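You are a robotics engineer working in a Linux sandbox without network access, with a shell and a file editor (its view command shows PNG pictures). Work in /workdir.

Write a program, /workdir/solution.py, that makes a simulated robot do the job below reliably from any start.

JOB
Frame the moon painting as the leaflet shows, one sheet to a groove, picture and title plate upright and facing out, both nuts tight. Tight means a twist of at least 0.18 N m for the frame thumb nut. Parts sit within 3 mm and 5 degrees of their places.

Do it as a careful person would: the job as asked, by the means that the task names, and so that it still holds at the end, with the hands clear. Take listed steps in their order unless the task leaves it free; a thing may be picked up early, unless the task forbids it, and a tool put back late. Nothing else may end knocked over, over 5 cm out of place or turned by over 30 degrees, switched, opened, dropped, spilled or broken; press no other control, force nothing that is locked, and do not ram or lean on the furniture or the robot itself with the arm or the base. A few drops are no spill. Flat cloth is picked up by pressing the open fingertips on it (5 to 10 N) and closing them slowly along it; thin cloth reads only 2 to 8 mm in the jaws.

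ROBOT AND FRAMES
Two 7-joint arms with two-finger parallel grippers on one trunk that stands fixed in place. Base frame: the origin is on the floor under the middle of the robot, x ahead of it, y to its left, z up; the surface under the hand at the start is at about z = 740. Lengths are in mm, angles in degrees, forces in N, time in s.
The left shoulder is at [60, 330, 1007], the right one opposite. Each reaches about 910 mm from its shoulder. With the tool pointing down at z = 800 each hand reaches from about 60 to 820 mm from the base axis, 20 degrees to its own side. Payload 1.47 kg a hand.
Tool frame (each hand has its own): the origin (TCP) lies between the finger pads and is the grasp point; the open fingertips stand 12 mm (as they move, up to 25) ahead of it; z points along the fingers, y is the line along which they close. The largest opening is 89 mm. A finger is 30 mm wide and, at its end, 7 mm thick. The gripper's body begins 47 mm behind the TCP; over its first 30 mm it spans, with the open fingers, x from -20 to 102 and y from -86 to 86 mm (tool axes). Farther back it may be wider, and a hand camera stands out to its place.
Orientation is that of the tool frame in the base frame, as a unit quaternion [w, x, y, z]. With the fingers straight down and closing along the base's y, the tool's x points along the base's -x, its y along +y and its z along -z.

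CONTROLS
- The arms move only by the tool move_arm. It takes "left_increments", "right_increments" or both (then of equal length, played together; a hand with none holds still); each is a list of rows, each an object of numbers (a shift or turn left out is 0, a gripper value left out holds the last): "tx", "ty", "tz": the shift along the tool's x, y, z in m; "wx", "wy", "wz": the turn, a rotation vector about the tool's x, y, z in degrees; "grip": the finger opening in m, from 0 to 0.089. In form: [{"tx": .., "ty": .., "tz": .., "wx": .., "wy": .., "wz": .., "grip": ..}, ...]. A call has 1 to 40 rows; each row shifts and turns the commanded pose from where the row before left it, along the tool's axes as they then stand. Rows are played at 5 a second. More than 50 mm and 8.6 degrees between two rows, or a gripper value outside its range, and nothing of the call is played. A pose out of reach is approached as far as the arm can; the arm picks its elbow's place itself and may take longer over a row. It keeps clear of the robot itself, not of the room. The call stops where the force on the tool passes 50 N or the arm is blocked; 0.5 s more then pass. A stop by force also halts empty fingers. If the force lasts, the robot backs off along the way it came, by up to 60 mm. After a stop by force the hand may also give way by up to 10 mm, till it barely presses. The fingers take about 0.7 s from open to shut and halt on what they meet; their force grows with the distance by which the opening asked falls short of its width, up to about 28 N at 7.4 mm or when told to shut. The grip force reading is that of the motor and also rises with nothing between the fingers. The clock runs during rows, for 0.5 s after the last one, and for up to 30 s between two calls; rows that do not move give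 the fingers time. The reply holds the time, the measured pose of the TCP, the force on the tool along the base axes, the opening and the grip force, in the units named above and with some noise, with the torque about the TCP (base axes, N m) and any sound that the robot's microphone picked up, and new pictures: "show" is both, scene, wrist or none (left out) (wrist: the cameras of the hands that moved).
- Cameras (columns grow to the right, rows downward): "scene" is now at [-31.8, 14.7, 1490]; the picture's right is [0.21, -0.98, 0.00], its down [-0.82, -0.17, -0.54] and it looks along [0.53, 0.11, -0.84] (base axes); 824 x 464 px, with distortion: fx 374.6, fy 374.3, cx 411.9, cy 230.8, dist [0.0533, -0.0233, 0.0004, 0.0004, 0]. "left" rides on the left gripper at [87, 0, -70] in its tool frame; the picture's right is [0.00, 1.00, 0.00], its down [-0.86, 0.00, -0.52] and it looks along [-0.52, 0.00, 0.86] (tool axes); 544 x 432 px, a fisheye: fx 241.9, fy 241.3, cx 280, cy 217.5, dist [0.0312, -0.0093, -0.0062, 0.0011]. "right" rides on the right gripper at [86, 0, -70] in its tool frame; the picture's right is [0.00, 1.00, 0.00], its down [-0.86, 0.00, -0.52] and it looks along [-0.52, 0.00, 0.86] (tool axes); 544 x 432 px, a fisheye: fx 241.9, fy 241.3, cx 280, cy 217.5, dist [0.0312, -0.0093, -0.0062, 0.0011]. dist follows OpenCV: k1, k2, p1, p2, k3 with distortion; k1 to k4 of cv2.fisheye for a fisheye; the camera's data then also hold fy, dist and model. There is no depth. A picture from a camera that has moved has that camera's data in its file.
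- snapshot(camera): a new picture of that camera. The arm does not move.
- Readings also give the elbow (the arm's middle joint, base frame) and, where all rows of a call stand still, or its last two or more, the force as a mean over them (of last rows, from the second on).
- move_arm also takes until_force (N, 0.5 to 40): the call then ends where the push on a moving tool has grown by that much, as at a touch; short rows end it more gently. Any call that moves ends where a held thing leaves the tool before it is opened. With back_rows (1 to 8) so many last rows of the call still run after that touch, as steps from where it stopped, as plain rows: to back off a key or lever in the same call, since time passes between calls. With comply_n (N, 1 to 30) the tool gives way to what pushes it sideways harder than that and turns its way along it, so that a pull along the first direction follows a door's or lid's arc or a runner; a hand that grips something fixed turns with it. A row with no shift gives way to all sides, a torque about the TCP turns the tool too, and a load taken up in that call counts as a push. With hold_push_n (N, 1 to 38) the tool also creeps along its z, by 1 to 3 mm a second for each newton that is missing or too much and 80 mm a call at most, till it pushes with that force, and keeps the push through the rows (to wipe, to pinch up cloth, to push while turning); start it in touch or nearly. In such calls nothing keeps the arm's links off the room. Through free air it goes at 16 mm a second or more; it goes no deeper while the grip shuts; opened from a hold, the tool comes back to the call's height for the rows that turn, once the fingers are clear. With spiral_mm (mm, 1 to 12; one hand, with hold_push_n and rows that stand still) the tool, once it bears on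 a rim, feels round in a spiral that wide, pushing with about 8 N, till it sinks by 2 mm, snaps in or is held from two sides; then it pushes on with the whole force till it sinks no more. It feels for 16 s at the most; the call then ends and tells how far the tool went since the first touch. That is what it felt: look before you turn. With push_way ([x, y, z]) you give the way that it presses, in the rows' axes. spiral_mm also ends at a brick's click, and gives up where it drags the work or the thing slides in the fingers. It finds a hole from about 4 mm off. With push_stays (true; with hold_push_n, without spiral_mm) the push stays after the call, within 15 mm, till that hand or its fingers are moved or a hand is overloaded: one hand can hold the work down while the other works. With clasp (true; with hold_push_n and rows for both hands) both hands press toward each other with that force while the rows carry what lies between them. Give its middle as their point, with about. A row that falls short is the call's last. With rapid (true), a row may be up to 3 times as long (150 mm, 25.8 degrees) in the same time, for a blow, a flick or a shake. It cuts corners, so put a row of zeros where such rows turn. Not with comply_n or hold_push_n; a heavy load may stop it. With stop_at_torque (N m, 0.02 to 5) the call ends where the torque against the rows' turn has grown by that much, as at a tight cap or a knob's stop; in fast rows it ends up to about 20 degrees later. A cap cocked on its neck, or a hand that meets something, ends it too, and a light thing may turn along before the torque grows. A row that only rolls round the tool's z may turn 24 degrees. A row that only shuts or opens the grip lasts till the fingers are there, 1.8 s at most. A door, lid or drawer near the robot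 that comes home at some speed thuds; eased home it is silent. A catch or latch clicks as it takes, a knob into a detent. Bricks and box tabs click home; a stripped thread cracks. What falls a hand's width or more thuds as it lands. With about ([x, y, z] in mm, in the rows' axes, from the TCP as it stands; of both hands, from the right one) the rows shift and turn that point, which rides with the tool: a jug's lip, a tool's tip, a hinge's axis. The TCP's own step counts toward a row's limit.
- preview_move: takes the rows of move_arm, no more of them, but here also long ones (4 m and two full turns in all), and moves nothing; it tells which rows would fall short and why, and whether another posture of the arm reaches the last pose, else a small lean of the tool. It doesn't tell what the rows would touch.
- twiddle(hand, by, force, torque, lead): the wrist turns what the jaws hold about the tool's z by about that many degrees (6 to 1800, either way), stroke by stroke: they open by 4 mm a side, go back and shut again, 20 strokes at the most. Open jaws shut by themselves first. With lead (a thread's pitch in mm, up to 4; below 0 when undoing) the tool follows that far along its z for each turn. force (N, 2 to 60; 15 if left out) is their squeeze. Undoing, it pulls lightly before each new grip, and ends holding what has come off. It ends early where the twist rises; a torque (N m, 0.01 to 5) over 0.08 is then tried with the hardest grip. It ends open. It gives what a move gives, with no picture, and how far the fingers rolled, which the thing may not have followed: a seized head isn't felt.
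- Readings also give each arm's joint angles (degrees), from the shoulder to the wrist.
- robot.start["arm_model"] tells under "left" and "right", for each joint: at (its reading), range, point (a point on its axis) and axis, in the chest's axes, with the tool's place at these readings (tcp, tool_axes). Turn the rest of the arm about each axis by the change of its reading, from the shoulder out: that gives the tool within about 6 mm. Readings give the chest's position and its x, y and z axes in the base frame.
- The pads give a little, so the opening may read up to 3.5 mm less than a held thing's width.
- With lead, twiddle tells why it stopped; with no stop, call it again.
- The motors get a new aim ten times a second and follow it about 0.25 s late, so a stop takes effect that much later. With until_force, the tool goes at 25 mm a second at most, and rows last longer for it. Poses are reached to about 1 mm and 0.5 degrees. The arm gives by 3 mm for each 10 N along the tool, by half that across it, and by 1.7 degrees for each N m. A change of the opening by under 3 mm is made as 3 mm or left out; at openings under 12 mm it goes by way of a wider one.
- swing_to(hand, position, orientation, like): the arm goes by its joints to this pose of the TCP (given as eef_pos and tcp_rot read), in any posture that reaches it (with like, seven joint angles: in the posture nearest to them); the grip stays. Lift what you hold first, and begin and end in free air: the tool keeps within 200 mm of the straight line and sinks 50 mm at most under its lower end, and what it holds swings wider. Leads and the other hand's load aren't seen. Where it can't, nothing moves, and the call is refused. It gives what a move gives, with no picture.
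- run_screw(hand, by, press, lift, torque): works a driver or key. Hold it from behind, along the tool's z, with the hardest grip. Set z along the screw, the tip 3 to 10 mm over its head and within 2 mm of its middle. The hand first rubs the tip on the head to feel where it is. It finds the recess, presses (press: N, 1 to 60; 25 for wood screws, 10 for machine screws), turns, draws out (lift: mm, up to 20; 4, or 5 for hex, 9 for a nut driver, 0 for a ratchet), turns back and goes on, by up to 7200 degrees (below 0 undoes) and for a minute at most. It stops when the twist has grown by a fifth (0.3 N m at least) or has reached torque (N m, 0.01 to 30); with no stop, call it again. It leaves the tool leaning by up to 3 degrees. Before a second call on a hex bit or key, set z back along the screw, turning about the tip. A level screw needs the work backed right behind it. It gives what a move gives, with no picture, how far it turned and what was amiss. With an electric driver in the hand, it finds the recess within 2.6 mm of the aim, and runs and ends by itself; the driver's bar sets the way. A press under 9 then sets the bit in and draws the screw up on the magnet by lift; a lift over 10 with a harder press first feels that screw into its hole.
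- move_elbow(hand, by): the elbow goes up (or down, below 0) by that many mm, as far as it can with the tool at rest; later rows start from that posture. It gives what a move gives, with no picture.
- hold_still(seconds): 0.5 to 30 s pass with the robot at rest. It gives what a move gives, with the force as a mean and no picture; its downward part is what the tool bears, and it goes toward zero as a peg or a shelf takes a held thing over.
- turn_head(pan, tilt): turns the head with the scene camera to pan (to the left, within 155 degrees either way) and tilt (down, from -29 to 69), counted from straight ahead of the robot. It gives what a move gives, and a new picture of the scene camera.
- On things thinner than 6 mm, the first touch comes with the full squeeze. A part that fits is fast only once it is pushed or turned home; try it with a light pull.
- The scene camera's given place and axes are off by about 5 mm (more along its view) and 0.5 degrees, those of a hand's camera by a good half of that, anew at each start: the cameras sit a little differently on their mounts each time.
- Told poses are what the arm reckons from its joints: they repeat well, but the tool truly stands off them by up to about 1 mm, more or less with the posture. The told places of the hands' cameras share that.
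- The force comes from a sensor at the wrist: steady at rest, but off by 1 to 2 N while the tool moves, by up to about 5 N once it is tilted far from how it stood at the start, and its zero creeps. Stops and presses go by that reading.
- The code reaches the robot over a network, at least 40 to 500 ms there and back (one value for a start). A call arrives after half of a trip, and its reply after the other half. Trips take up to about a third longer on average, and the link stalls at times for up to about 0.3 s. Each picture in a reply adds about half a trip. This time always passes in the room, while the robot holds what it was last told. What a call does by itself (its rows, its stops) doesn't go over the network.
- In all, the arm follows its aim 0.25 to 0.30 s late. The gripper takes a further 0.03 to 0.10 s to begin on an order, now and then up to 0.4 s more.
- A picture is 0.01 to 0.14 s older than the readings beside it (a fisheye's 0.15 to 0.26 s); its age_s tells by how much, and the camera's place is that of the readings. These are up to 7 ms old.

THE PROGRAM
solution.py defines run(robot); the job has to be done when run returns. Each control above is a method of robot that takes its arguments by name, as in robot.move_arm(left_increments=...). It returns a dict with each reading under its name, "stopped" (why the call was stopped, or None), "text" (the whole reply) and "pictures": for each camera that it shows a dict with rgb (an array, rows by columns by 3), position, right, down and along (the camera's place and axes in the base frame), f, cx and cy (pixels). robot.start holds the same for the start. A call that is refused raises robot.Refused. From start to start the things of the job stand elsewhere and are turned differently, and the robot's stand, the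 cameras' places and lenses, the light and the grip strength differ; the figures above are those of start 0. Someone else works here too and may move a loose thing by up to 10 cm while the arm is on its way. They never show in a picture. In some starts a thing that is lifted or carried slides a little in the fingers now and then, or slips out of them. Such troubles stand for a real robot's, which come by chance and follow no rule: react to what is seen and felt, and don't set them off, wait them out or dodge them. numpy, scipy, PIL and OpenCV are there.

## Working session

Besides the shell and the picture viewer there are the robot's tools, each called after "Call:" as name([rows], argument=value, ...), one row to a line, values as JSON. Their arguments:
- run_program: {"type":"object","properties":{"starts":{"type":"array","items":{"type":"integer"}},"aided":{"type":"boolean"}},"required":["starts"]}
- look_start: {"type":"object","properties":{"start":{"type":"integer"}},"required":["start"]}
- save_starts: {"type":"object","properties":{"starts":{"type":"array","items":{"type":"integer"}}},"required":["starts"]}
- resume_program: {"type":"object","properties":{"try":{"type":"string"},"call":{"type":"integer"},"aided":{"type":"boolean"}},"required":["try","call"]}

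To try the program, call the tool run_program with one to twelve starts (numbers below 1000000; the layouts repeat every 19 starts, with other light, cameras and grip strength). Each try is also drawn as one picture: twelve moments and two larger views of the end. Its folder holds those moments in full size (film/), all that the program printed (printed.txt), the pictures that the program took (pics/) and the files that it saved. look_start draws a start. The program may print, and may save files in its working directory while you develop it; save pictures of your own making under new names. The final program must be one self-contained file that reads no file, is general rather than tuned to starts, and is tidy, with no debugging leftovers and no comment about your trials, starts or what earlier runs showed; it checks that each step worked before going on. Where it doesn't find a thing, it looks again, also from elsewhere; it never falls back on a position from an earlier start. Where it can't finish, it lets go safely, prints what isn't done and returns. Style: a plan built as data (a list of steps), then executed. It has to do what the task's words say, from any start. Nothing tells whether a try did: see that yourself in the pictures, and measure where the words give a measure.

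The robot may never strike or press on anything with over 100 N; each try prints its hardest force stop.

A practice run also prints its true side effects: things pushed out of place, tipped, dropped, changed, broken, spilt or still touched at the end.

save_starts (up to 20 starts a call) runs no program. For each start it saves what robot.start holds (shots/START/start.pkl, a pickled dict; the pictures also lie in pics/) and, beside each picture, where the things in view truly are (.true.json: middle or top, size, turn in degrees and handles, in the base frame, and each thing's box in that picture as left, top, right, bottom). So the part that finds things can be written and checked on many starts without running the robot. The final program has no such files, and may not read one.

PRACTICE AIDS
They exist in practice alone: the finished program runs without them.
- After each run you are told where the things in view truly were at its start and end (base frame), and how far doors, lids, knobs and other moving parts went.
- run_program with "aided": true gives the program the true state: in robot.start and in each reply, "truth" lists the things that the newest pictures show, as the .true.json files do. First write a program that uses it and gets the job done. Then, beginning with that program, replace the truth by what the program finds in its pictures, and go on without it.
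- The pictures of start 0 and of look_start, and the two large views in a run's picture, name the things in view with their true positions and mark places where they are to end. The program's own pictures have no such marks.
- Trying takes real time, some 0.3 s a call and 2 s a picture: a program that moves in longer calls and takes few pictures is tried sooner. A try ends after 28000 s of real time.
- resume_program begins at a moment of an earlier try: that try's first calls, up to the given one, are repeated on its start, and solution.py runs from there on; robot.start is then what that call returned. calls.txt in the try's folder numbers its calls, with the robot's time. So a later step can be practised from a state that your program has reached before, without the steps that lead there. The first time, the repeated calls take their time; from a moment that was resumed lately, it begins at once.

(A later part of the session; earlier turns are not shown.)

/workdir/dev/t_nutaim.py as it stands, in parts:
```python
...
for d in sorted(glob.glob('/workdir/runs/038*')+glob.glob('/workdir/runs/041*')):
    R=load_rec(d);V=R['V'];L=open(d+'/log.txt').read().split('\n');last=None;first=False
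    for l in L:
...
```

```bash
cd /workdir && cat src/30_vision.py; ls runs | tail -50
```

```text
# ---------------------------------------------------------------- pictures and the edge fit

LAB_WEIGHTS = np.float32((1, 2, 1.5))       # how much lightness and the two hues count toward an edge


def camera_pose(picture):
    axes = np.array([picture['right'], picture['down'], picture['along']], float).T
    return pose(Rotation.from_matrix(axes).as_matrix(), picture['position'])


class View:
    """A picture with its camera.

    A hand's camera is placed by the tool's told pose and by its mount, so that it shows where that tool has to go.
    """

    def __init__(self, picture, mount=None, opening=None, tool=None):
        self.picture, self.mount, self.tool = picture, mount, tool
        self.told = camera_pose(picture) if mount is None else tool @ mount.told
        self.rgb = np.ascontiguousarray(picture['rgb'], np.uint8)
        self.lab = cv2.cvtColor(self.rgb.astype(np.float32) / 255, cv2.COLOR_RGB2Lab)
        self.valid = self.clear_pixels()
        self.blockers = [] if mount is None else [box.at(self.tool) for box in finger_boxes(opening)]

    @property
    def camera(self):
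        return self.told if self.mount is None else self.told @ self.mount.error

    @property
    def eye(self):
        return self.camera[:3, 3]

    def clear_pixels(self):
        """The pixels that show the room: inside the lens's circle and not on the gripper's body."""
        height, width = self.rgb.shape[:2]
        v, u = np.mgrid[:height, :width]
        clear = (u > 2) & (v > 2) & (u < width - 3) & (v < height - 3)
        if self.mount is not None:
            clear &= np.hypot(u - self.picture['cx'], v - self.picture['cy']) < 1.08 * self.picture['f']
            clear &= v < self.picture['cy'] + 0.58 * self.picture['f']
        return clear.astype(np.uint8)

    def pixels(self, q):
        """Where points given in the camera's frame lie in the picture."""
        p, k = self.picture, self.picture['dist']
        if p['model'] == 'fisheye':
            r = np.hypot(q[..., 0], q[..., 1]) + 1e-9
            theta = np.minimum(np.arctan2(r, q[..., 2]), 1.45)
            t = theta * theta
            scale = theta * (1 + t * (k[0] + t * (k[1] + t * (k[2] + t * k[3])))) / r
            x, y = q[..., 0] * scale, q[..., 1] * scale
        else:
            depth = np.maximum(q[..., 2], 1.0)
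            a, b = np.clip(q[..., 0] / depth, -1.6, 1.6), np.clip(q[..., 1] / depth, -1.2, 1.2)
            t = a * a + b * b
            scale = 1 + t * (k[0] + t * (k[1] + t * k[4]))
            x = a * scale + 2 * k[2] * a * b + k[3] * (t + 2 * a * a)
            y = b * scale + k[2] * (t + 2 * b * b) + 2 * k[3] * a * b
        return np.stack([p['f'] * x + p['cx'], p['fy'] * y + p['cy']], -1)

    def project(self, points):
        return self.pixels(place(inverse(self.camera), points))

    def without(self, boxes):
        """A mask of the pixels that show neither the fingers nor any of the boxes."""
        clear = self.valid.copy()
        for box in (*self.blockers, *boxes):
            outline = self.project(box.grown(1).skin(max(8.0, box.half.max() / 4)))
            cv2.fillConvexPoly(clear, cv2.convexHull(outline.round().astype(np.int32)), 0)
        return clear

    def shows(self, points, blockers=()):
        """Which of the points lie in plain view."""
        seen = sample(self.valid, self.project(points), cv2.INTER_NEAREST) > 0
        for box in (*self.blockers, *blockers):
            seen &= ~box.hides(self.eye, points)
        return seen


class Mount:
    """Where a hand's camera is told to sit on the tool, and by how much it is found to be off."""

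    def __init__(self, tool, picture):
        self.told = inverse(tool) @ camera_pose(picture)
        self.error = np.eye(4)


def sample(image, pixels, method=cv2.INTER_LINEAR):
    """The image's values at any array of pixel positions, zero outside it."""
    shape, width = pixels.shape[:-1], 1024
    flat = pixels.reshape(-1, 2).astype(np.float32)
    padded = np.vstack([flat, np.zeros((width - len(flat) % width, 2), np.float32)])
    values = cv2.remap(image, padded.reshape(-1, width, 2), None, method)
    return values.reshape(-1, *image.shape[2:])[:len(flat)].reshape(shape + image.shape[2:])


class Term:
    """Edges to be matched in one view. where(x) is the thing's pose in the camera's frame for the unknowns x."""

    def __init__(self, view, edges, where, blockers):
        self.view, self.edges, self.where, self.blockers = view, edges, where, blockers
        self.points = self.normals = self.found = self.strength = None

    def match(self, x, reach):
        """Look for the picture's edge across each model edge, up to reach pixels away."""
        view, T = self.view, self.where(x)
        points, along = self.edges.seen_from(inverse(T)[:3, 3])
        keep = view.shows(place(view.camera @ T, points), self.blockers)
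        self.points, along = points[keep], along[keep]
        centres = view.pixels(place(T, self.points))
        along = unit(view.pixels(place(T, self.points + 0.2 * along)) - centres)
        self.normals = along[:, ::-1] * (1, -1)
        steps = np.arange(-reach - 1.0, reach + 1.01, 0.5)
        spots = centres[:, None] + steps[:, None] * self.normals[:, None]
        profile = sum(sample(view.lab, spots + d * along[:, None]) for d in (-1.5, -0.5, 0.5, 1.5)) / 4
        slope = np.linalg.norm((profile[:, 3:] - profile[:, :-3]) * LAB_WEIGHTS, axis=2) / 1.5
        slope = np.concatenate([slope[:, :1], (slope[:, 1:] + slope[:, :-1]) / 2, slope[:, -1:]], 1)
        steps = steps[1:-1]
        peak = (slope[:, 1:-1] >= slope[:, :-2]) & (slope[:, 1:-1] > slope[:, 2:])
        merit = peak * np.minimum(slope[:, 1:-1], 8 + 0.2 * slope[:, 1:-1]) / (1 + (steps[1:-1] / reach) ** 2)
        best, rows = merit.argmax(1) + 1, np.arange(len(centres))
        before, at, after = (slope[rows, best + d] for d in (-1, 0, 1))
        offset = steps[best] + 0.25 * np.clip((before - after) / np.minimum(before - 2 * at + after, -1e-6), -1, 1)
        self.found = centres + offset[:, None] * self.normals
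        self.strength = ramp(at, 1.0, 4.0) * (merit.max(1, initial=0) > 0)

    def misses(self, x):
        return ((self.view.pixels(place(self.where(x), self.points)) - self.found) * self.normals).sum(1)


class Fit:
    """The unknowns x that lay the terms' edges on those of the pictures. spread is their likely size.

    The support is the share of the count of visible edge points that then lie on an edge of a picture.
    """

    def __init__(self, terms, spread, reaches=(8, 5, 3, 2, 2)):
        spread = np.asarray(spread, float)
        self.x = np.zeros(len(spread))
        for reach in reaches:
            for term in terms:
                term.match(self.x, reach)
            slopes = np.vstack([self.slopes(term) for term in terms])
            trust = np.concatenate([term.strength for term in terms])
            misses, start = np.concatenate([term.misses(self.x) for term in terms]), self.x
            for scale in (0.6 * reach, 0.35 * reach, 0.25 * reach, 0.25 * reach):
                weights = trust / (1 + ((misses + slopes @ (self.x - start)) / scale) ** 2) ** 2 / (1 + scale) ** 2
                normal = slopes.T @ (slopes * weights[:, None]) + np.diag(spread ** -2.0)
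                self.x = start - np.linalg.solve(normal, slopes.T @ (weights * misses) + start / spread ** 2)
        hits = np.concatenate([term.strength * (np.abs(term.misses(self.x)) < 0.9) for term in terms])
        self.count, self.support = len(hits), float(hits.sum() / max(len(hits), 1))

    def slopes(self, term):
        base, T = term.misses(self.x), term.where(self.x)
        slopes = np.zeros((len(base), len(self.x)))
        for i, step in enumerate(np.eye(len(self.x)) * 0.01):
            if not np.array_equal(term.where(self.x + step), T):
                slopes[:, i] = (term.misses(self.x + step) - base) / 0.01
        return slopes


041_start89
041_start90
042_start100
042_start101
042_start102
042_start91
042_start92
042_start93
042_start94
042_start95
042_start96
042_start97
042_start98
042_start99
043_start103
043_start104
043_start105
043_start106
043_start107
043_start108
043_start109
043_start110
043_start111
043_start112
043_start113
043_start114
044_start115
044_start116
044_start117
044_start118
044_start119
044_start120
044_start121
044_start122
044_start123
044_start124
044_start125
044_start126
045_start115
045_start116
045_start119
045_start122
045_start124
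045_start125
046_start115
046_start117
046_start119
046_start120
046_start124
046_start126
```

```bash
cd /workdir && cat dev/x_log.py; cat dev/x_dead.py; cat src/47_flats.py
```

```text
import pickle, sys, time, traceback
np.set_printoptions(precision=1,suppress=True,linewidth=200)
LOG=open('log.txt','w');ALL=open('all.txt','w');PICS=[];REC=[];CALLS=[0];W=[];T0=time.time()
def log(*a): print('[%d]'%CALLS[0],*a,file=LOG,flush=True)
_print=print
def say(*a): _print(*a); _print('[%d] SAY'%CALLS[0],*a,file=LOG,flush=True)
def print(*a,**k):
    if k: _print(*a,**k)
    else: say(*a)
_call=Hand.call
def call(self,control,**k):
    try: return _call(self,control,**k)
    finally:
        CALLS[0]+=1;r=self.reply;rows=k.get(self.name+'_increments',[])
        _print(CALLS[0],self.name[0],sys._getframe(2).f_code.co_name,sys._getframe(3).f_code.co_name,len(rows),np.round(self.pose[:3,3],1).tolist(),np.round(turn_vector(self.pose@DOWN),2).tolist(),self.reading('joint angles').round().tolist(),file=ALL,flush=True)
        if r.get('stopped') or r.get('sound') or control!='move_arm' or 'until_force' in k or 'hold_push_n' in k or 'stop_at_torque' in k or np.linalg.norm(self.reading('contact_force'))>5 or self.reading('elbow')[2]<1000 or any('grip' in q for q in rows):
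            log('  t%.0f'%r['t'],self.name[0],control[:4],len(rows),' '.join('%s=%s'%(q[:6],k[q]) for q in k if 'increments' not in q and q not in('hand','push_way','position','orientation')),'p',self.pose[:3,3],'F',self.reading('contact_force'),'T',self.reading('wrist_torque').round(2).tolist(),'op',self.opening,'elb %.0f'%self.reading('elbow')[2],(r.get('stopped') or '').replace('the force on the tool changed by as much as was asked','TOUCH').replace(' (left hand)','').replace(' (right hand)','').split('; the commanded')[0][:150],r.get('sound') or '')
Hand.call=call
_look=Hand.look
def look(self):
    v=_look(self);v.n=len(PICS);v.truth=self.reply.get('truth') or [];v.hand=self.name
    PICS.append(dict(hand=self.name,picture=v.picture,opening=self.opening,tool=v.tool,truth=v.truth,told=self.mount.told,error=self.mount.error.copy(),why=sys._getframe(1).f_code.co_name,t=self.reply['t']));return v
Hand.look=look
SHAPES={'SIDE':SIDE,'RAIL':RAIL,'NUT':NUT,'SHEET':SHEET,'PLATE':PLATE,'FOOT':FOOT}
_locate=locate
def locate(edges,T,views,blockers,spread,reaches=(8,5,3,2,2),pivot=None):
    R,fit=_locate(edges,T,views,blockers,spread,reaches,pivot);who=sys._getframe(1).f_code.co_name
    if who=='fit_from': who='foot/'+sys._getframe(2+(sys._getframe(2).f_code.co_name=='<listcomp>')+1).f_code.co_name
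    if who not in('pin_down','find_flat') and views:
        name=next((n for n,s in SHAPES.items() if s.edges is edges),'FOOT' if who.startswith('foot') else 'other');d=inverse(T)@R;e=''
        C=R@shift(z=77) if name=='FOOT' else R
        ts=[t for t in getattr(views[-1],'truth',[]) if np.linalg.norm(C[:3,3]-t['centre'])<25 and 'board' not in t['name'][8:] or t['name']=='backing board' and np.linalg.norm(C[:3,3]-t['centre'])<25]
        if ts:
            t=min(ts,key=lambda t:np.linalg.norm(C[:3,3]-t['centre']));e='err %s tilt %.1f/%d'%(C[:3,3]-t['centre'],min(tilt(R),180-tilt(R)),t['tilt'])
        if who=='in_stand' or sys._getframe(2).f_code.co_name=='in_stand': STAND.append((R,fit.support,fit.count,e))
        elif who=='sight_held': HELD.append((R,fit.support,fit.count,e))
        else: log(who,name,'v',[v.n for v in views if hasattr(v,'n')][:3],'sup %.2f n %d'%(fit.support,fit.count),'d',(R-T)[:3,3],'%.1f'%angle(R,T),e)
        REC.append(dict(who=who,name=name,rows=edges.rows if name in('other','FOOT') and edges is not FRAME_EDGES else None,T=T,R=R,views=[getattr(v,'n',-1) for v in views],blockers=[(b.low,b.high,b.T) for b in blockers],spread=spread,reaches=reaches,pivot=pivot,support=fit.support))
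    return R,fit
HELD=[]
_sh=Worker.sight_held
def sight_held(self,view,*a):
    HELD.clear();old=self.held
    try: return _sh(self,view,*a)
    finally:
        R=view.tool@self.held;h=min(HELD,key=lambda h:distance(h[0],R)+angle(h[0],R));d=self.held@inverse(old)
        log('held v',view.n,'sup %.2f n %d x%d'%(h[1],h[2],len(HELD)),'d',(self.held-old)[:3,3],turn_vector(d),h[3])
Worker.sight_held=sight_held
STAND=[]
_is=Scene.in_stand
def in_stand(self,part,views):
    STAND.clear();T,s=_is(self,part,views);h=max(STAND,key=lambda h:h[1])
    log('stand',part.name,[v.n for v in views][:3],'sup',[round(h[1],2) for h in STAND],'d',(T-part.pose)[:3,3],h[3]);return T,s
Scene.in_stand=in_stand
_bp=Insert.bearing_point
def bearing_point(self,w,free):
    r=_bp(self,w,free);log('BEARS %.0f'%r,(w.move.hand.wrench-free).round(2).tolist());return r
Insert.bearing_point=bearing_point
_lo=Insert.lower
def lower(self,w,seat):
    r=_lo(self,w,seat);h=w.move.hand;log('LOWER',self.name,r,'aim',(seat-self.seat)[:2,3],'at',(inverse(w.scene.foot)@h.pose@w.held-self.seat)[:3,3],'turn',turn_vector(h.pose@w.held@inverse(w.scene.foot@seat)));return r
Insert.lower=lower
_take=Worker.take
def take(self,m):
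    log('TAKE',m.part.name,m.hand.name,'lean %.0f>%.0f'%(tilt(m.pick@DOWN),tilt(m.stops[-1]@DOWN)),'slant %.0f op %.0f'%(angle(m.grasp.T,m.grasp.entry),m.grasp.opening),'feels'*m.grasp.feels,'w',m.grasp.width,'cost %.1f'%m.grasp.cost,'at',(inverse(self.scene.board)@m.part.pose)[:3,3],'tilt %.0f'%tilt(m.part.pose),'to',(inverse(self.scene.board)@m.goal)[:3,3],'t%.0f'%tilt(m.goal),'cpu %.0f'%time.process_time());return _take(self,m)
Worker.take=take
_fl=Scene.find_loose
def find_loose(self,views):
    r=_fl(self,views);log('FOUND',[(p.name,(inverse(self.board)@p.pose)[:3,3].round().tolist(),round(float(tilt(p.pose))),bool(p.sure)) for p in self.parts if p.seat is None and p.shape is not SHEET and not p.stand],'missing',r);return r
Scene.find_loose=find_loose
TN={'backing board':'backing board','painting':'moon painting','mount':'window mount','pane':'acrylic pane','plate':'title plate'}
_ff=Scene.find_flat
def find_flat(self,part,views,scatters=()):
    T0=part.pose;r=_ff(self,part,views,scatters);t=[t for v in views for t in v.truth if t['name']==TN[part.name]]
    log('FLAT',part.name,r,'v',[v.n for v in views],'at',(inverse(self.board)@part.pose)[:3,3],'normal %.0f'%np.degrees(np.arccos(abs(part.pose[2,0]))),'stand'*bool(part.stand),t and 'err %s tilt %.0f/%d'%(part.pose[:3,3]-t[0]['centre'],tilt(part.pose),t[0]['tilt']))
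    REC.append(dict(who='flat',name=part.name,T=T0,R=part.pose,views=[v.n for v in views],found=r));return r
Scene.find_flat=find_flat
_of=Scene.orient_flat
def orient_flat(self,part,views):
    _of(self,part,views);t=[t for v in views for t in v.truth if t['name']==TN[part.name]]
    if part.name in SIGNS: log('ORIENT',part.name,[round(float(SIGNS[part.name][0](v,part.pose,self.board)),2) for v in views if unit(part.pose[:3,3]-v.eye)@part.pose[:3,0]>0.3],'tilt %.0f/%s'%(tilt(part.pose),t and t[0]['tilt']),'facing %.1f'%(part.pose[:3,0]@self.board[:3,0]))
Scene.orient_flat=orient_flat
_ch=Worker.choose
def choose(self,parts,*a,**k):
    m=_ch(self,parts,*a,**k)
    if m is None and parts:
        log('NO MOVE',parts[0].name,len(a[1]));REC.append(dict(who='nomove',name=parts[0].name,views=[],foot=self.scene.foot,parts=[(p.name,p.pose,p.seat,p is parts[0]) for p in self.scene.parts]))
    return m
Worker.choose=choose
_fn=Scene.find_near
def find_near(self,part,views):
    r=_fn(self,part,views);ts=[t for v in views for t in v.truth if np.linalg.norm(part.pose[:3,3]-t['centre'])<20]
    t=ts and min(ts,key=lambda t:np.linalg.norm(part.pose[:3,3]-t['centre']))
    log('NEAR',part.name,bool(r),'v',[v.n for v in views],'at',(inverse(self.board)@part.pose)[:3,3],'tilt %.0f'%tilt(part.pose),t and 'err %s /%d'%(part.pose[:3,3]-t['centre'],t['tilt']));return r
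Scene.find_near=find_near
_init=Worker.__init__
def init(self,robot): _init(self,robot);W.append(self)
Worker.__init__=init
_run=run
def run(robot):
    try: _run(robot)
    except Exception: _print(traceback.format_exc()[-700:]);log(traceback.format_exc())
    sc=W[0].scene
    for p in PICS:
        p['picture']=dict(p['picture']);p['picture']['rgb']=cv2.imencode('.png',np.ascontiguousarray(p['picture']['rgb']))[1]
    pickle.dump(dict(pics=PICS,rec=REC,errors={h.name:h.mount.error for h in W[0].hands},board=sc and sc.board,foot=sc and sc.foot,leaflet=sc and sc.leaflet),open('rec.pkl','wb'))
    log('END real %.0f cpu %.0f pics %d'%(time.time()-T0,time.process_time(),len(PICS)))

# dev: drop parts next to the foot
DROPS=None
_carry=Worker.carry
def carry(w,goal):
    global DROPS
    if DROPS is None:
        g=np.random.default_rng(int(w.robot.start['pictures']['left']['rgb'].sum()));u=g.uniform
        DROPS=dict(rail=(u(-85,-58),u(-8,8)),nut=(u(-50,-26),u(-70,70)),plate=(u(-68,-36),u(-20,20)));log('DROPS',DROPS)
    m,sc=w.move,w.scene;h=m.hand
    if m.part.name in DROPS and sys._getframe(1).f_code.co_name=='attempt':
        x,y=DROPS.pop(m.part.name);R=pose((inverse(sc.foot)@m.goal)[:3,:3])
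        if m.part.shape is NUT: R=pose((inverse(sc.foot)@pointing_down(0,0,0,heading(sc.foot[:3,0])+180,30)@w.held)[:3,:3]);R=turn(Z,heading(R[:3,0]))
        for z in range(20,220,5):
            T=sc.foot@shift(x,y,z)@R
            if clearance([T@inverse(w.held)],gripper_boxes(min(h.opening+28,89))+w.load(h),sc.obstacles(m.part)+sc.grounds())[0]>6: break
        if w.travel(h,T@inverse(w.held)):
            h.least_opening=-np.inf
            h.play([{'grip':min(h.opening+28,89)/1000},{}]);log('DROP',m.part.name,x,y,z)
            raise Slipped('INJECTED')
    return _carry(w,goal)
Worker.carry=carry
_so=Worker.slide_out
def slide_out(w,part):
    T=part.pose;log('SLIDE?',part.name,'at',(inverse(w.scene.foot)@T)[:3,3],'tilt %.0f'%tilt(T));r=_so(w,part);log('SLID',r,'to',(inverse(w.scene.foot)@part.pose)[:3,3]);return r
Worker.slide_out=slide_out
del PLAN[8:11]
# ---------------------------------------------------------------- the sheets and the plate in pictures

class OutlineSearch(Search):
    """Where the views show straight edges of any colour.

    The tall boxes are left out. Of the low ones, on which a thing may lie, only their own edges are.
    """

    WAYS = 12                       # the directions of an edge that are told apart

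    def __init__(self, views, board, tall, low, solid):
        self.views, self.board, self.known, self.maps = views, board, solid, []
        self.chance = np.random.default_rng(0)
        rims = np.vstack([box_edges(box, 1).points for box in low])
        for view in views:
            clear = view.without(tall)
            for u, v in view.project(rims[view.shows(rims, low)]).round().astype(int):
                clear[v - 2:v + 3, u - 2:u + 3] = 0
            self.maps.append((self.features(view, clear), clear))

    def features(self, view, clear):
        """For each direction, how far each pixel is from an edge that runs that way."""
        lab = cv2.GaussianBlur(view.lab * LAB_WEIGHTS, (0, 0), 0.8)
        down, right = np.gradient(lab, axis=(0, 1))
        v, u = np.mgrid[-8:9, -8:9]
        ways = [(np.cos(a), np.sin(a)) for a in np.arange(self.WAYS) * np.pi / self.WAYS]
        steps = []
        for c, s in ways:
            kernel = np.exp(-((u * c + v * s) / 5) ** 2 - ((v * c - u * s) / 0.6) ** 2)
            slope = cv2.filter2D(np.float32(down * c - right * s), -1, kernel / kernel.sum())
            steps.append(np.linalg.norm(slope, axis=2))
        strongest = cv2.dilate(np.max(steps, 0), np.ones((5, 5)))
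        edges = [(step > 0.5) & (step > 0.85 * strongest) & (clear > 0) for step in steps]
        return np.array([cv2.distanceTransform(np.uint8(~edge), cv2.DIST_L2, 3) for edge in edges])

    def probes(self, points, along, out, depth):
        return points, points + along

    def evidence(self, distances, pixels, depth):
        """How near each point of a rim is to an edge that runs its way."""
        here, ahead = pixels
        way = np.round(heading(ahead - here) * self.WAYS / 180).astype(int) % self.WAYS
        u, v = np.moveaxis(np.clip(here.round().astype(int), 0, np.array(distances.shape[:0:-1]) - 1), 2, 0)
        return ramp(distances[way, v, u], 1.5 * depth, 0)

    def contrast(self, shape, poses, depth):
        """For each pose of a flat shape, the share of its rim that the views show."""
        points, along, first, second = np.split(shape.outline.where(lambda x, y, z: x < 0).rows, 4, axis=1)
        probes = np.stack(self.probes(points, along, (first + second) * (0, 1, 1), depth))
        probes = np.float32(probes[:, None] @ poses[:, :3, :3].transpose(0, 2, 1) + poses[:, None, :3, 3])
        total, count = np.zeros((2, len(poses)))
        for view, (features, clear) in zip(self.views, self.maps):
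            pixels = view.project(probes)
            face_on = np.abs((unit(view.eye - poses[:, :3, 3]) * poses[:, :3, 0]).sum(1))
            weight = sample(clear, pixels, cv2.INTER_NEAREST).min(0) * ramp(face_on, 0, 0.3)[:, None]
            total += (weight * self.evidence(features, pixels, depth)).sum(1)
            count += weight.sum(1)
        return total / (count + 0.5 * len(points))

    def landings(self, shape, dropped, floor, scatter, count=20000):
        """Poses in which a flat thing may have come to rest after a fall from a pose."""
        chance = self.chance
        yaws = heading(dropped[:3, 1]) - 90 + chance.normal(0, scatter / 2.5, count)
        yaws += 90 * (chance.random(count) < 0.25)
        tilts = np.where(chance.random(count) < 0.65, chance.normal(90, 12, count), chance.uniform(0, 180, count))
        angles = np.c_[yaws, tilts, chance.normal(0, 5 + scatter / 10, count)]
        poses = np.tile(np.eye(4), (count, 1, 1))
        poses[:, :3, :3] = Rotation.from_euler('ZYZ', angles, degrees=True).as_matrix()
        poses[::10, :3, :3] = Rotation.random(count // 10, chance).as_matrix()
        poses[1::20, :3, :3] = dropped[:3, :3]
        poses[:, 2, 3] = floor - lowest(shape, poses) + chance.uniform(-8, 16, count).clip(0)
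        poses[:, :2, 3] = dropped[:2, 3] + chance.normal(0, scatter, (count, 2))
        return poses

    def guesses(self, shape, likely, floor, scatters):
        """Rough poses of a flat thing that is near a likely pose, or has fallen from the first by the scatters."""
        spread = np.r_[5, 5, 5, vec(3, 6, 5) * (70 / shape.half[1]) ** 0.5]
        seeds = [T[None] for T in likely] * 2
        seeds += [self.landings(shape, likely[0], floor, scatter) for scatter in scatters]
        return likely + [self.climb(shape, poses, spread, 8)[1] for poses in seeds]


class GlassSearch(OutlineSearch):
    """The pane's edges are faint, but what is seen through it is a little less red than what is beside it."""

    def features(self, view, clear):
        return cv2.GaussianBlur(tints(view, self.board)[0], (0, 0), 1)

    def probes(self, points, along, out, depth):
        return points - (2 + depth) * out, points + (2 + depth) * out

    def evidence(self, redness, pixels, depth):
        inside, outside = sample(redness, pixels)
        return np.clip((outside - inside) / 0.025, -1, 1) * (np.abs(outside - inside) < 0.11)


def jaw_middle(view):
    """Where along the tool's y a view shows the middle between the shut fingers: they mirror each other."""
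    across = np.arange(-180, 181) / 10
    shade = sample(view.lab[..., 0], view.project(place(view.tool, grid([15], across, np.arange(-10, 22))[0])))
    slopes = np.abs(np.gradient(np.minimum(shade, 40), axis=0))
    echo = sum(np.convolve(row, row, 'same') for row in slopes.T)
    return across[(echo * (np.abs(across) < 7)).argmax()] / 2


def face_tints(view, T, across, up, board):
    """The tints at a grid of points on the face of a flat thing."""
    pixels = view.project(place(T, grid([-1], across, up)[0]))
    return [sample(tint, pixels) for tint in tints(view, board)]


def sky(view, T, board):
    """How much bluer a sheet's face is above than below, as that of the upright painting is."""
    yellowness = face_tints(view, T, np.arange(-50, 51, 5), np.arange(-35, 36, 5), board)[1]
    return np.median(yellowness[:, :5]) - np.median(yellowness[:, -5:])


def lettering(view, T, board):
    """How much darker the plate's face is just above its middle, where its title is."""
    shade = face_tints(view, T, np.arange(-14, 15), np.arange(-2, 8), board)[2].mean(0)
    return (shade[0] + shade[-1]) / 2 - shade[3:7].mean()


def face_up(T, sign, enough, views, blockers, board):
    """Of the four poses with the same outline as T, the one in which the views show the sign on the face.

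    Where none shows enough of it, the face is taken to be the side that is not seen, and not upright.
    """
    def rating(P):
        facing = [view for view in views if unit(P[:3, 3] - view.eye) @ P[:3, 0] > 0.3
                  and view.shows(P[None, :3, 3], blockers)[0]]
        return max((sign(view, P, board) for view in facing), default=enough - P[2, 2] / 1000)

    return max((T @ turn(axis, by) for axis, by in ((X, 0), (Z, 180), (X, 180), (Y, 180))), key=rating)


def sheet_names(view, poses, board):
    """Which sheet stands at each of the four poses, by a view of their faces."""
    likeness = []
    for T in poses:
        redness, yellowness, _ = face_tints(view, T, np.arange(-50, 51, 5), np.arange(-30, 31, 5), board)
        border = face_tints(view, T, np.r_[-74:-57, 58:75], np.arange(-30, 31, 5), board)
        likeness.append({'backing board': np.median(redness), 'painting': -2 * np.percentile(yellowness, 20),
                         'mount': 0.5 * paper(*border).mean(), 'pane': -np.median(redness)})
    return max(itertools.permutations(likeness[0]),
               key=lambda names: sum(entry[name] for entry, name in zip(likeness, names)))
```

```bash
cd /workdir && for n in PLATE SIDE RAIL NUT SHEET; do echo $n; grep -h "shows_seated $n" runs/03[6-9]_*/log.txt runs/04[0-6]_*/log.txt 2>/dev/null | sed -E 's/.*sup ([0-9.]+) n ([0-9]+).*/\1/' | sort -n | awk '{a[NR]=$1} END{printf "n=%d  ", NR; for(i=1;i<=12&&i<=NR;i++) printf "%s ", a[i]; printf " ... p25 %s med %s\n", a[int(NR/4)], a[int(NR/2)]}'; done; grep -H "shows_seated PLATE" runs/03[6-9]_*/log.txt runs/04[0-6]_*/log.txt | awk '{print}' | sed -E 's/runs\///; s/\/log.txt//' | sort -t' ' -k1,1 | awk '{ if ($0 ~ /sup 0\.[0-6]/) print }' | head -40
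```

```text
PLATE
n=43  0.49 0.81 0.85 0.86 0.90 0.94 0.94 0.96 0.96 0.97 0.98 0.98  ... p25 0.97 med 1.00
SIDE
n=120  0.72 0.74 0.75 0.75 0.75 0.76 0.77 0.77 0.78 0.78 0.79 0.79  ... p25 0.83 med 0.89
RAIL
n=53  0.76 0.77 0.82 0.82 0.83 0.83 0.83 0.84 0.84 0.84 0.84 0.85  ... p25 0.85 med 0.88
NUT
n=190  0.10 0.16 0.20 0.26 0.29 0.37 0.50 0.55 0.61 0.61 0.61 0.61  ... p25 0.74 med 0.85
SHEET
n=385  0.03 0.04 0.06 0.06 0.06 0.07 0.08 0.08 0.08 0.08 0.09 0.09  ... p25 0.19 med 0.86
046_start124:[349] shows_seated PLATE v [104] sup 0.49 n 50 d [1.2 0.4 2. ] 0.2 err [ -4.9 -11.4   0.4] tilt 0.1/0
```

```bash
cd /workdir && tail -60 runs/046_start124/log.txt | cut -c1-220; sed -n 1,140p src/50_hand.py
```

```text
[266] foot/shows_seated FOOT v [78] sup 0.48 n 177 d [-0.1  0.   0.2] 0.0 
[266] foot/shows_seated FOOT v [78] sup 0.67 n 109 d [-0.1 -0.1  0.2] 0.0 
[266] shows_seated NUT v [78] sup 0.76 n 74 d [-0.2  0.4  0.1] 0.1 err [-0.4  0.4  1. ] tilt 0.1/0
[268]   t700 l move 2  p [317.8 -55.8 820.5] F [ 0.1  0.  -0.9] T [0.0, -0.05, 0.0] op 88.7 elb 1289  
[272]   t717 r move 2  p [410.9 -59.1 820.9] F [ 0.6 -0.2  0.5] T [0.06, 0.03, 0.01] op 88.7 elb 1251  
[276]   t734 l move 2  p [365.7 -59.  840.6] F [ 0.   0.1 -0.1] T [-0.01, -0.02, 0.01] op 88.7 elb 1277  
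[280]   t749 r move 2  p [365.2 -58.9 837.3] F [ 0.8 -0.1 -0.5] T [0.03, 0.09, 0.01] op 88.7 elb 1300  
[281] FLAT plate True v [79, 80, 81, 82] at [-115.3 -189.4   15.3] normal 89 stand err [-0.1  0.   1. ] tilt 1/0
[281] ORIENT plate [0.22] tilt 1/0 facing 1.0
[281] NEAR plate True v [79, 80, 81, 82] at [-115.3 -189.4   15.3] tilt 1 err [-0.1  0.   1. ] /0
[281] TAKE plate right lean 30>30 slant 0 op 80  w 60 cost 0.0 at [-115.3 -189.4   15.3] tilt 1 to [-1.7 -0.9 27.3] t0 cpu 43
[283]   t760 r move 2  p [361.2 -56.9 842.6] F [ 1.1  0.7 -2.3] T [-0.11, -0.05, -0.06] op 80.0 elb 1287  
[284] stand plate [83] sup [1.0, 1.0, 1.0] d [-0.  -0.1 -0.1] err [-0.1 -0.   0.9] tilt 0.1/0
[286]   t764 r move 7 until_=5 p [362.2 -57.6 790.5] F [ 0.8  0.7 -2.2] T [-0.08, -0.08, -0.05] op 80.0 elb 1269  
[287] stand plate [84] sup [0.91, 0.94, 0.77] d [-0.2  0.1  0.3] err [-0.3  0.1  1.2] tilt 0.5/0
[288]   t766 r move 1 until_=5 p [362.1 -57.6 790.5] F [ 0.9  0.5 -2.4] T [-0.07, -0.09, -0.04] op 80.0 elb 1270  
[289]   t768 r move 2  p [362.4 -57.2 792. ] F [ 0.4 -0.2  1.9] T [-0.23, -0.04, -0.07] op 60.0 elb 1271  
[292]   t775 r move 2  p [444.8 118.8 794.3] F [ 0.8  0.4 -2.6] T [-0.08, -0.11, -0.04] op 88.0 elb 1206  
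[292] DROP plate -66.48936462094431 -10.991348300895591 20
[292] SAY title plate: INJECTED; looking again.
[295]   t790 r swin 0 like=[57.5, -26.7, -20.3, 119.1, -9.0, 86.2, -97.48955292199916] p [ 280.2 -569.7 1097. ] F [ 0.7 -0.1 -0.7] T [0.02, 0.08, 0.01] op 88.0 elb 1224  
[320] foot/recover FOOT v [85, 86, 87] sup 0.85 n 2578 d [0.2 0.6 0.6] 0.2 err [-0.1 -0.1  1.2] tilt 0.1/0
[320] fitted NUT v [95, 89, 88] sup 0.82 n 418 d [ 0.6 -0.1 -1.2] 17.3 err [-0.9 -0.4  1.6] tilt 7.8/0
[320] fitted NUT v [95, 89, 88] sup 0.86 n 417 d [ 0.5 -0.1 -1. ] 16.9 err [-0.7 -1.1  1.7] tilt 8.3/0
[320] fitted NUT v [95, 89, 88] sup 0.87 n 418 d [ 0.4 -0.1 -0.9] 15.8 err [-0.2 -1.4  1.8] tilt 9.5/0
[320] fitted NUT v [95, 89, 88] sup 0.90 n 416 d [ 0.3  0.1 -0.9] 15.7 err [ 0.3 -1.2  1.8] tilt 9.4/0
[320] ORIENT plate [] tilt 180/0 facing 1.0
[320] FOUND [('nut', [5.0, 10.0, 30.0], 9, False), ('plate', [-36.0, -12.0, 11.0], 180, False)] missing []
[322]   t862 r move 2  p [400.4 120.2 817.3] F [ 0.9  0.5 -1.5] T [-0.06, 0.04, -0.02] op 88.0 elb 1253  
[326]   t878 l move 2  p [446.9 118.3 874.9] F [0.3 0.3 0. ] T [-0.04, 0.03, 0.01] op 88.7 elb 1298  
[330]   t893 r move 2  p [446.2  62.3 934.3] F [ 0.  -0.3 -1.1] T [0.02, -0.02, 0.0] op 88.0 elb 1234  
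[331] FLAT plate True v [97, 98, 99] at [-35.6 -12.5  11.8] normal 88  err [ 0.4 -0.3  1.5] tilt 178/0
[331] ORIENT plate [0.2] tilt 2/0 facing 1.0
[331] NEAR plate True v [97, 98, 99] at [-35.6 -12.5  11.8] tilt 2 err [ 0.4 -0.3  1.5] /0
[331] TAKE plate right lean 28>30 slant 0 op 80  w 60 cost 0.0 at [-35.6 -12.5  11.8] tilt 2 to [-1.5 -0.3 27.7] t0 cpu 48
[333]   t902 r move 2  p [446.  119.1 839.6] F [ 1.5  0.3 -2. ] T [-0.04, 0.04, -0.03] op 80.0 elb 1252  
[334] sight PLATE v [100] sup 0.83 n 82 d [-0.2  0.2 -0.1] 0.1 err [ 0.2 -0.2  1.4] tilt 1.8/0
[336]   t907 r move 7 until_=5 p [445.3 119.1 787.8] F [ 1.2  0.5 -2.4] T [-0.06, -0.03, -0.05] op 80.0 elb 1232  
[337] sight PLATE v [101] sup 1.00 n 82 d [-0.1  0.   0.2] 0.0 err [ 0.2 -0.1  1.5] tilt 1.8/0
[338]   t910 r move 2  p [445.4 118.6 787.8] F [ 1.   0.8 -2. ] T [-0.09, 0.0, -0.05] op 60.0 elb 1232  
[341]   t914 r move 3 until_=4 p [479.5 130.4 823.3] F [ 1.1  0.7 -1.6] T [-0.06, -0.01, -0.04] op 60.0 elb 1232 stopped in row 3: TOUCH 
[343] foot/line_up FOOT v [102] sup 0.90 n 112 d [-0.  -0.2  0. ] 0.1 err [-0.3 -0.3  0.6] tilt 0.0/0
[343] held v 102 sup 0.67 n 73 x18 d [6. 0. 9.] [-0.   0.1  0. ] err [ -7.1 -12.1   6.8] tilt 0.2/0
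[344]   t918 r move 4 until_=4 p [480.1 130.3 841.5] F [ 1.1  0.7 -2.4] T [-0.1, -0.02, -0.07] op 60.0 elb 1238  
[345] foot/line_up FOOT v [103] sup 0.87 n 112 d [ 0.3  0.  -0.1] 0.0 err [ 0.  -0.3  0.5] tilt 0.0/0
[345] foot/line_up FOOT v [103] sup 0.85 n 112 d [-0.  -5.9 -0. ] 0.0 err [ 0.  -0.1  0.5] tilt 0.0/0
[345] foot/line_up FOOT v [103] sup 0.88 n 112 d [ 0.1  5.9 -0. ] 0.0 err [ 0.  -0.4  0.5] tilt 0.0/0
[345] foot/line_up FOOT v [103] sup 0.57 n 112 d [-0.  -0.2  0. ] 0.0 err [ 0.1 12.5  0.6] tilt 0.0/0
[345] foot/line_up FOOT v [103] sup 0.60 n 112 d [-0.   0.1  0. ] 0.0 err [ -0.2 -13.2   0.5] tilt 0.0/0
[345] foot/line_up FOOT v [103] sup 0.54 n 112 d [-0.  -0.2  0. ] 0.0 err [-4.8 18.5  3.5] tilt 0.0/0
[345] foot/line_up FOOT v [103] sup 0.54 n 112 d [-0.   0.6  0. ] 0.0 err [ -0.3 -19.7   0.6] tilt 0.0/0
[345] foot/line_up FOOT v [103] sup 0.50 n 113 d [-0.   0.2  0. ] 0.1 
[345] foot/line_up FOOT v [103] sup 0.52 n 112 d [-0.   0.9  0. ] 0.0 
[345] held v 103 sup 0.46 n 71 x18 d [ 0.2 -0.   0. ] [ 0.  0. -0.] err [ -6.5 -11.7  14.6] tilt 0.3/0
[346]   t921 r move 7 until_=3.5 p [479.9 130.2 823.1] F [ 1.   0.7 -1.4] T [-0.06, -0.03, -0.04] op 60.0 elb 1232  
[346] LOWER plate True aim [0. 0.] at [-0.1  0.1 -2.4] turn [ 0.1 -0.2 -0. ]
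[347]   t923 r move 2  p [480.  129.9 823.1] F [ 1.3  0.7 -2.3] T [-0.09, -0.02, -0.06] op 73.9 elb 1232  
[349] foot/shows_seated FOOT v [104] sup 0.94 n 97 d [ 0.   0.1 -0.2] 0.0 err [ 0.  -0.2  0.4] tilt 0.0/0
[349] shows_seated PLATE v [104] sup 0.49 n 50 d [1.2 0.4 2. ] 0.2 err [ -4.9 -11.4   0.4] tilt 0.1/0
[350] END real 812 cpu 49 pics 105
# ---------------------------------------------------------------- moving a hand

DOWN = turn(Y, 180)                 # fingers down, the hand's camera toward the robot


class Trouble(Exception):
    """A step did not go as planned."""


class Slipped(Trouble):
    """The held thing has left the fingers."""


def pointing_down(x, y, z, yaw, pitch=0.0):
    """A pose of the tool. Pitch leans it over to its camera's side."""
    return level(x, y, z, yaw) @ turn(Y, -pitch) @ DOWN


def twist(T):
    """The yaw that a tool, or each of them, would have if it were set upright by the shortest way."""
    x, z = T[..., :3, 0], T[..., :3, 2]
    return heading(-x - x[..., 2:] / (1.000001 - z[..., 2:]) * z)


def lean(T):
    """The rotation vector that leans an upright tool over to this one."""
    return unit(np.cross(-Z, T[:3, 2])) * tilt(T @ DOWN)


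def between(S, T, step=40.0, extra_twist=0.0):
    """Poses along the straight way from S to T, the last being T."""
    first, last = (np.r_[P[:3, 3], lean(P)] for P in (S, T))
    by = wrap(twist(T) - twist(S)) + extra_twist
    count = int(max(distance(S, T) / step, (abs(by) + np.linalg.norm(last[3:] - first[3:])) / 7.5)) + 1
    shares = np.arange(1, count + 1) / count
    return [nudge(first + s * (last - first)) @ turn(Z, twist(S) + s * by) @ DOWN for s in shares]


def rows_through(start, poses):
    rows = []
    for T in poses:
        values = step_of(inverse(start) @ T) / (1000, 1000, 1000, 1, 1, 1)
        rows.append({key: float(value) for key, value in zip(('tx', 'ty', 'tz', 'wx', 'wy', 'wz'), values)})
        start = T
    return rows


class Hand:
    """One arm with its gripper and camera."""

    ARM_LENGTH, WRIST_BEHIND, WRIST_OFFSET = 649.0, 247.0, 76.0

    def __init__(self, robot, name):
        self.robot, self.name, self.reply = robot, name, robot.start
        self.sign = 1 if name == 'left' else -1
        self.mount = Mount(self.pose, robot.start['pictures'][name])
        self.shoulder = vec(*robot.start['chest position']) + robot.start['arm_model'][name]['point'][0]
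        self.rest = shift(*self.shoulder) @ pointing_down(220, 240 * self.sign, 90, 130 * self.sign)
        self.aim, self.trust = self.pose, 1     # the commanded pose, and the number of readings it rests on
        self.posture = self.joints[:6]          # an easy posture of the arm
        self.least_opening = -np.inf            # below this, what it held is gone

    def reading(self, key):
        return np.array(self.reply[f'{self.name}_{key}'], float)

    @property
    def pose(self):
        w, x, y, z = self.reading('tcp_rot')
        return pose(Rotation.from_quat([x, y, z, w]).as_matrix(), self.reading('eef_pos'))

    @property
    def opening(self):
        return float(self.reading('opening'))

    @property
    def joints(self):
        return self.reading('joint angles')

    @property
    def wound_up(self):
        """Whether the shoulder has worked itself round toward the end of its range."""
        return abs(self.joints[0]) > 110 or abs(self.joints[2]) > 110

    @property
    def wrench(self):
        return np.r_[self.reading('contact_force'), self.reading('wrist_torque')]

    # What the arm can reach

    def spare_reach(self, T):
        """By how much the arm is longer than it needs to be for this pose, or for each of these."""
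        T = np.asarray(T)
        way = T[..., :3, 2]
        to_wrist = T[..., :3, 3] - self.WRIST_BEHIND * way - self.shoulder
        across = unit(to_wrist - (to_wrist * way).sum(-1, keepdims=True) * way)
        return self.ARM_LENGTH - np.linalg.norm(to_wrist - self.WRIST_OFFSET * across, axis=-1)

    def within_reach(self, T, spare=15.0):
        """The pose, drawn toward the shoulder as far as need be."""
        inward = unit((self.shoulder - T[:3, 3]) * (1, 1, 0))
        poses = [shift(*inward * back) @ T for back in range(0, 500, 5)]
        return poses[int(np.argmax(self.spare_reach(poses) > spare))]

    def bearing(self, T):
        return heading(T[..., :3, 3] - self.shoulder)

    def roll(self, T):
        """About where the last joint stands at this pose, or at each of these."""
        return (self.sign * (twist(T) - self.bearing(T))) % 360 - 180

    def effort(self, poses):
        """How awkward each pose is for this arm; infinite where it is out of the question."""
        spare, roll, leaning = self.spare_reach(poses), np.abs(self.roll(poses)), tilt(poses @ DOWN)
        effort = 3 * ramp(spare, 70, 10) - spare / 400 + 3 * ramp(roll, 110, 175) + (leaning / 25) ** 2
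        return np.where((spare > 10) & (roll < 175) & (leaning < 62), effort, np.inf)

    def winding(self, S, T, roll=None):
        """The whole turn to add on the way from S to T so that the last joint stays in its range."""
        roll = self.roll(S) if roll is None else roll + wrap(self.roll(S) - roll)
        by = self.sign * (self.roll(T) - roll) + wrap(self.bearing(T) - self.bearing(S))
        return 360 * round((by - wrap(twist(T) - twist(S))) / 360)

    def reaches(self, *legs):
        """Whether the robot says that it can go along these lists of poses from where it is."""
        poses = [leg[i] for leg in legs for i in np.unique(np.linspace(len(leg) - 1, 0, 40 // len(legs)).astype(int))]
        try:
            reply = self.robot.preview_move(**{f'{self.name}_increments': rows_through(self.aim, poses)})
        except self.robot.Refused:
            return False
        return 'fall short' not in reply['text']

    def can_visit(self, stops):
        """Whether the arm can go to these poses one after the other."""
        starts, rolls = [self.pose, *stops[:-1]], [self.joints[6]] + [None] * len(stops)
        return self.reaches(*[between(S, T, 80, self.winding(S, T, roll)) for S, T, roll in zip(starts, stops, rolls)])

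    # Moves

    def call(self, control, **arguments):
        """One call to the robot. Gives why it stopped, or ''."""
```

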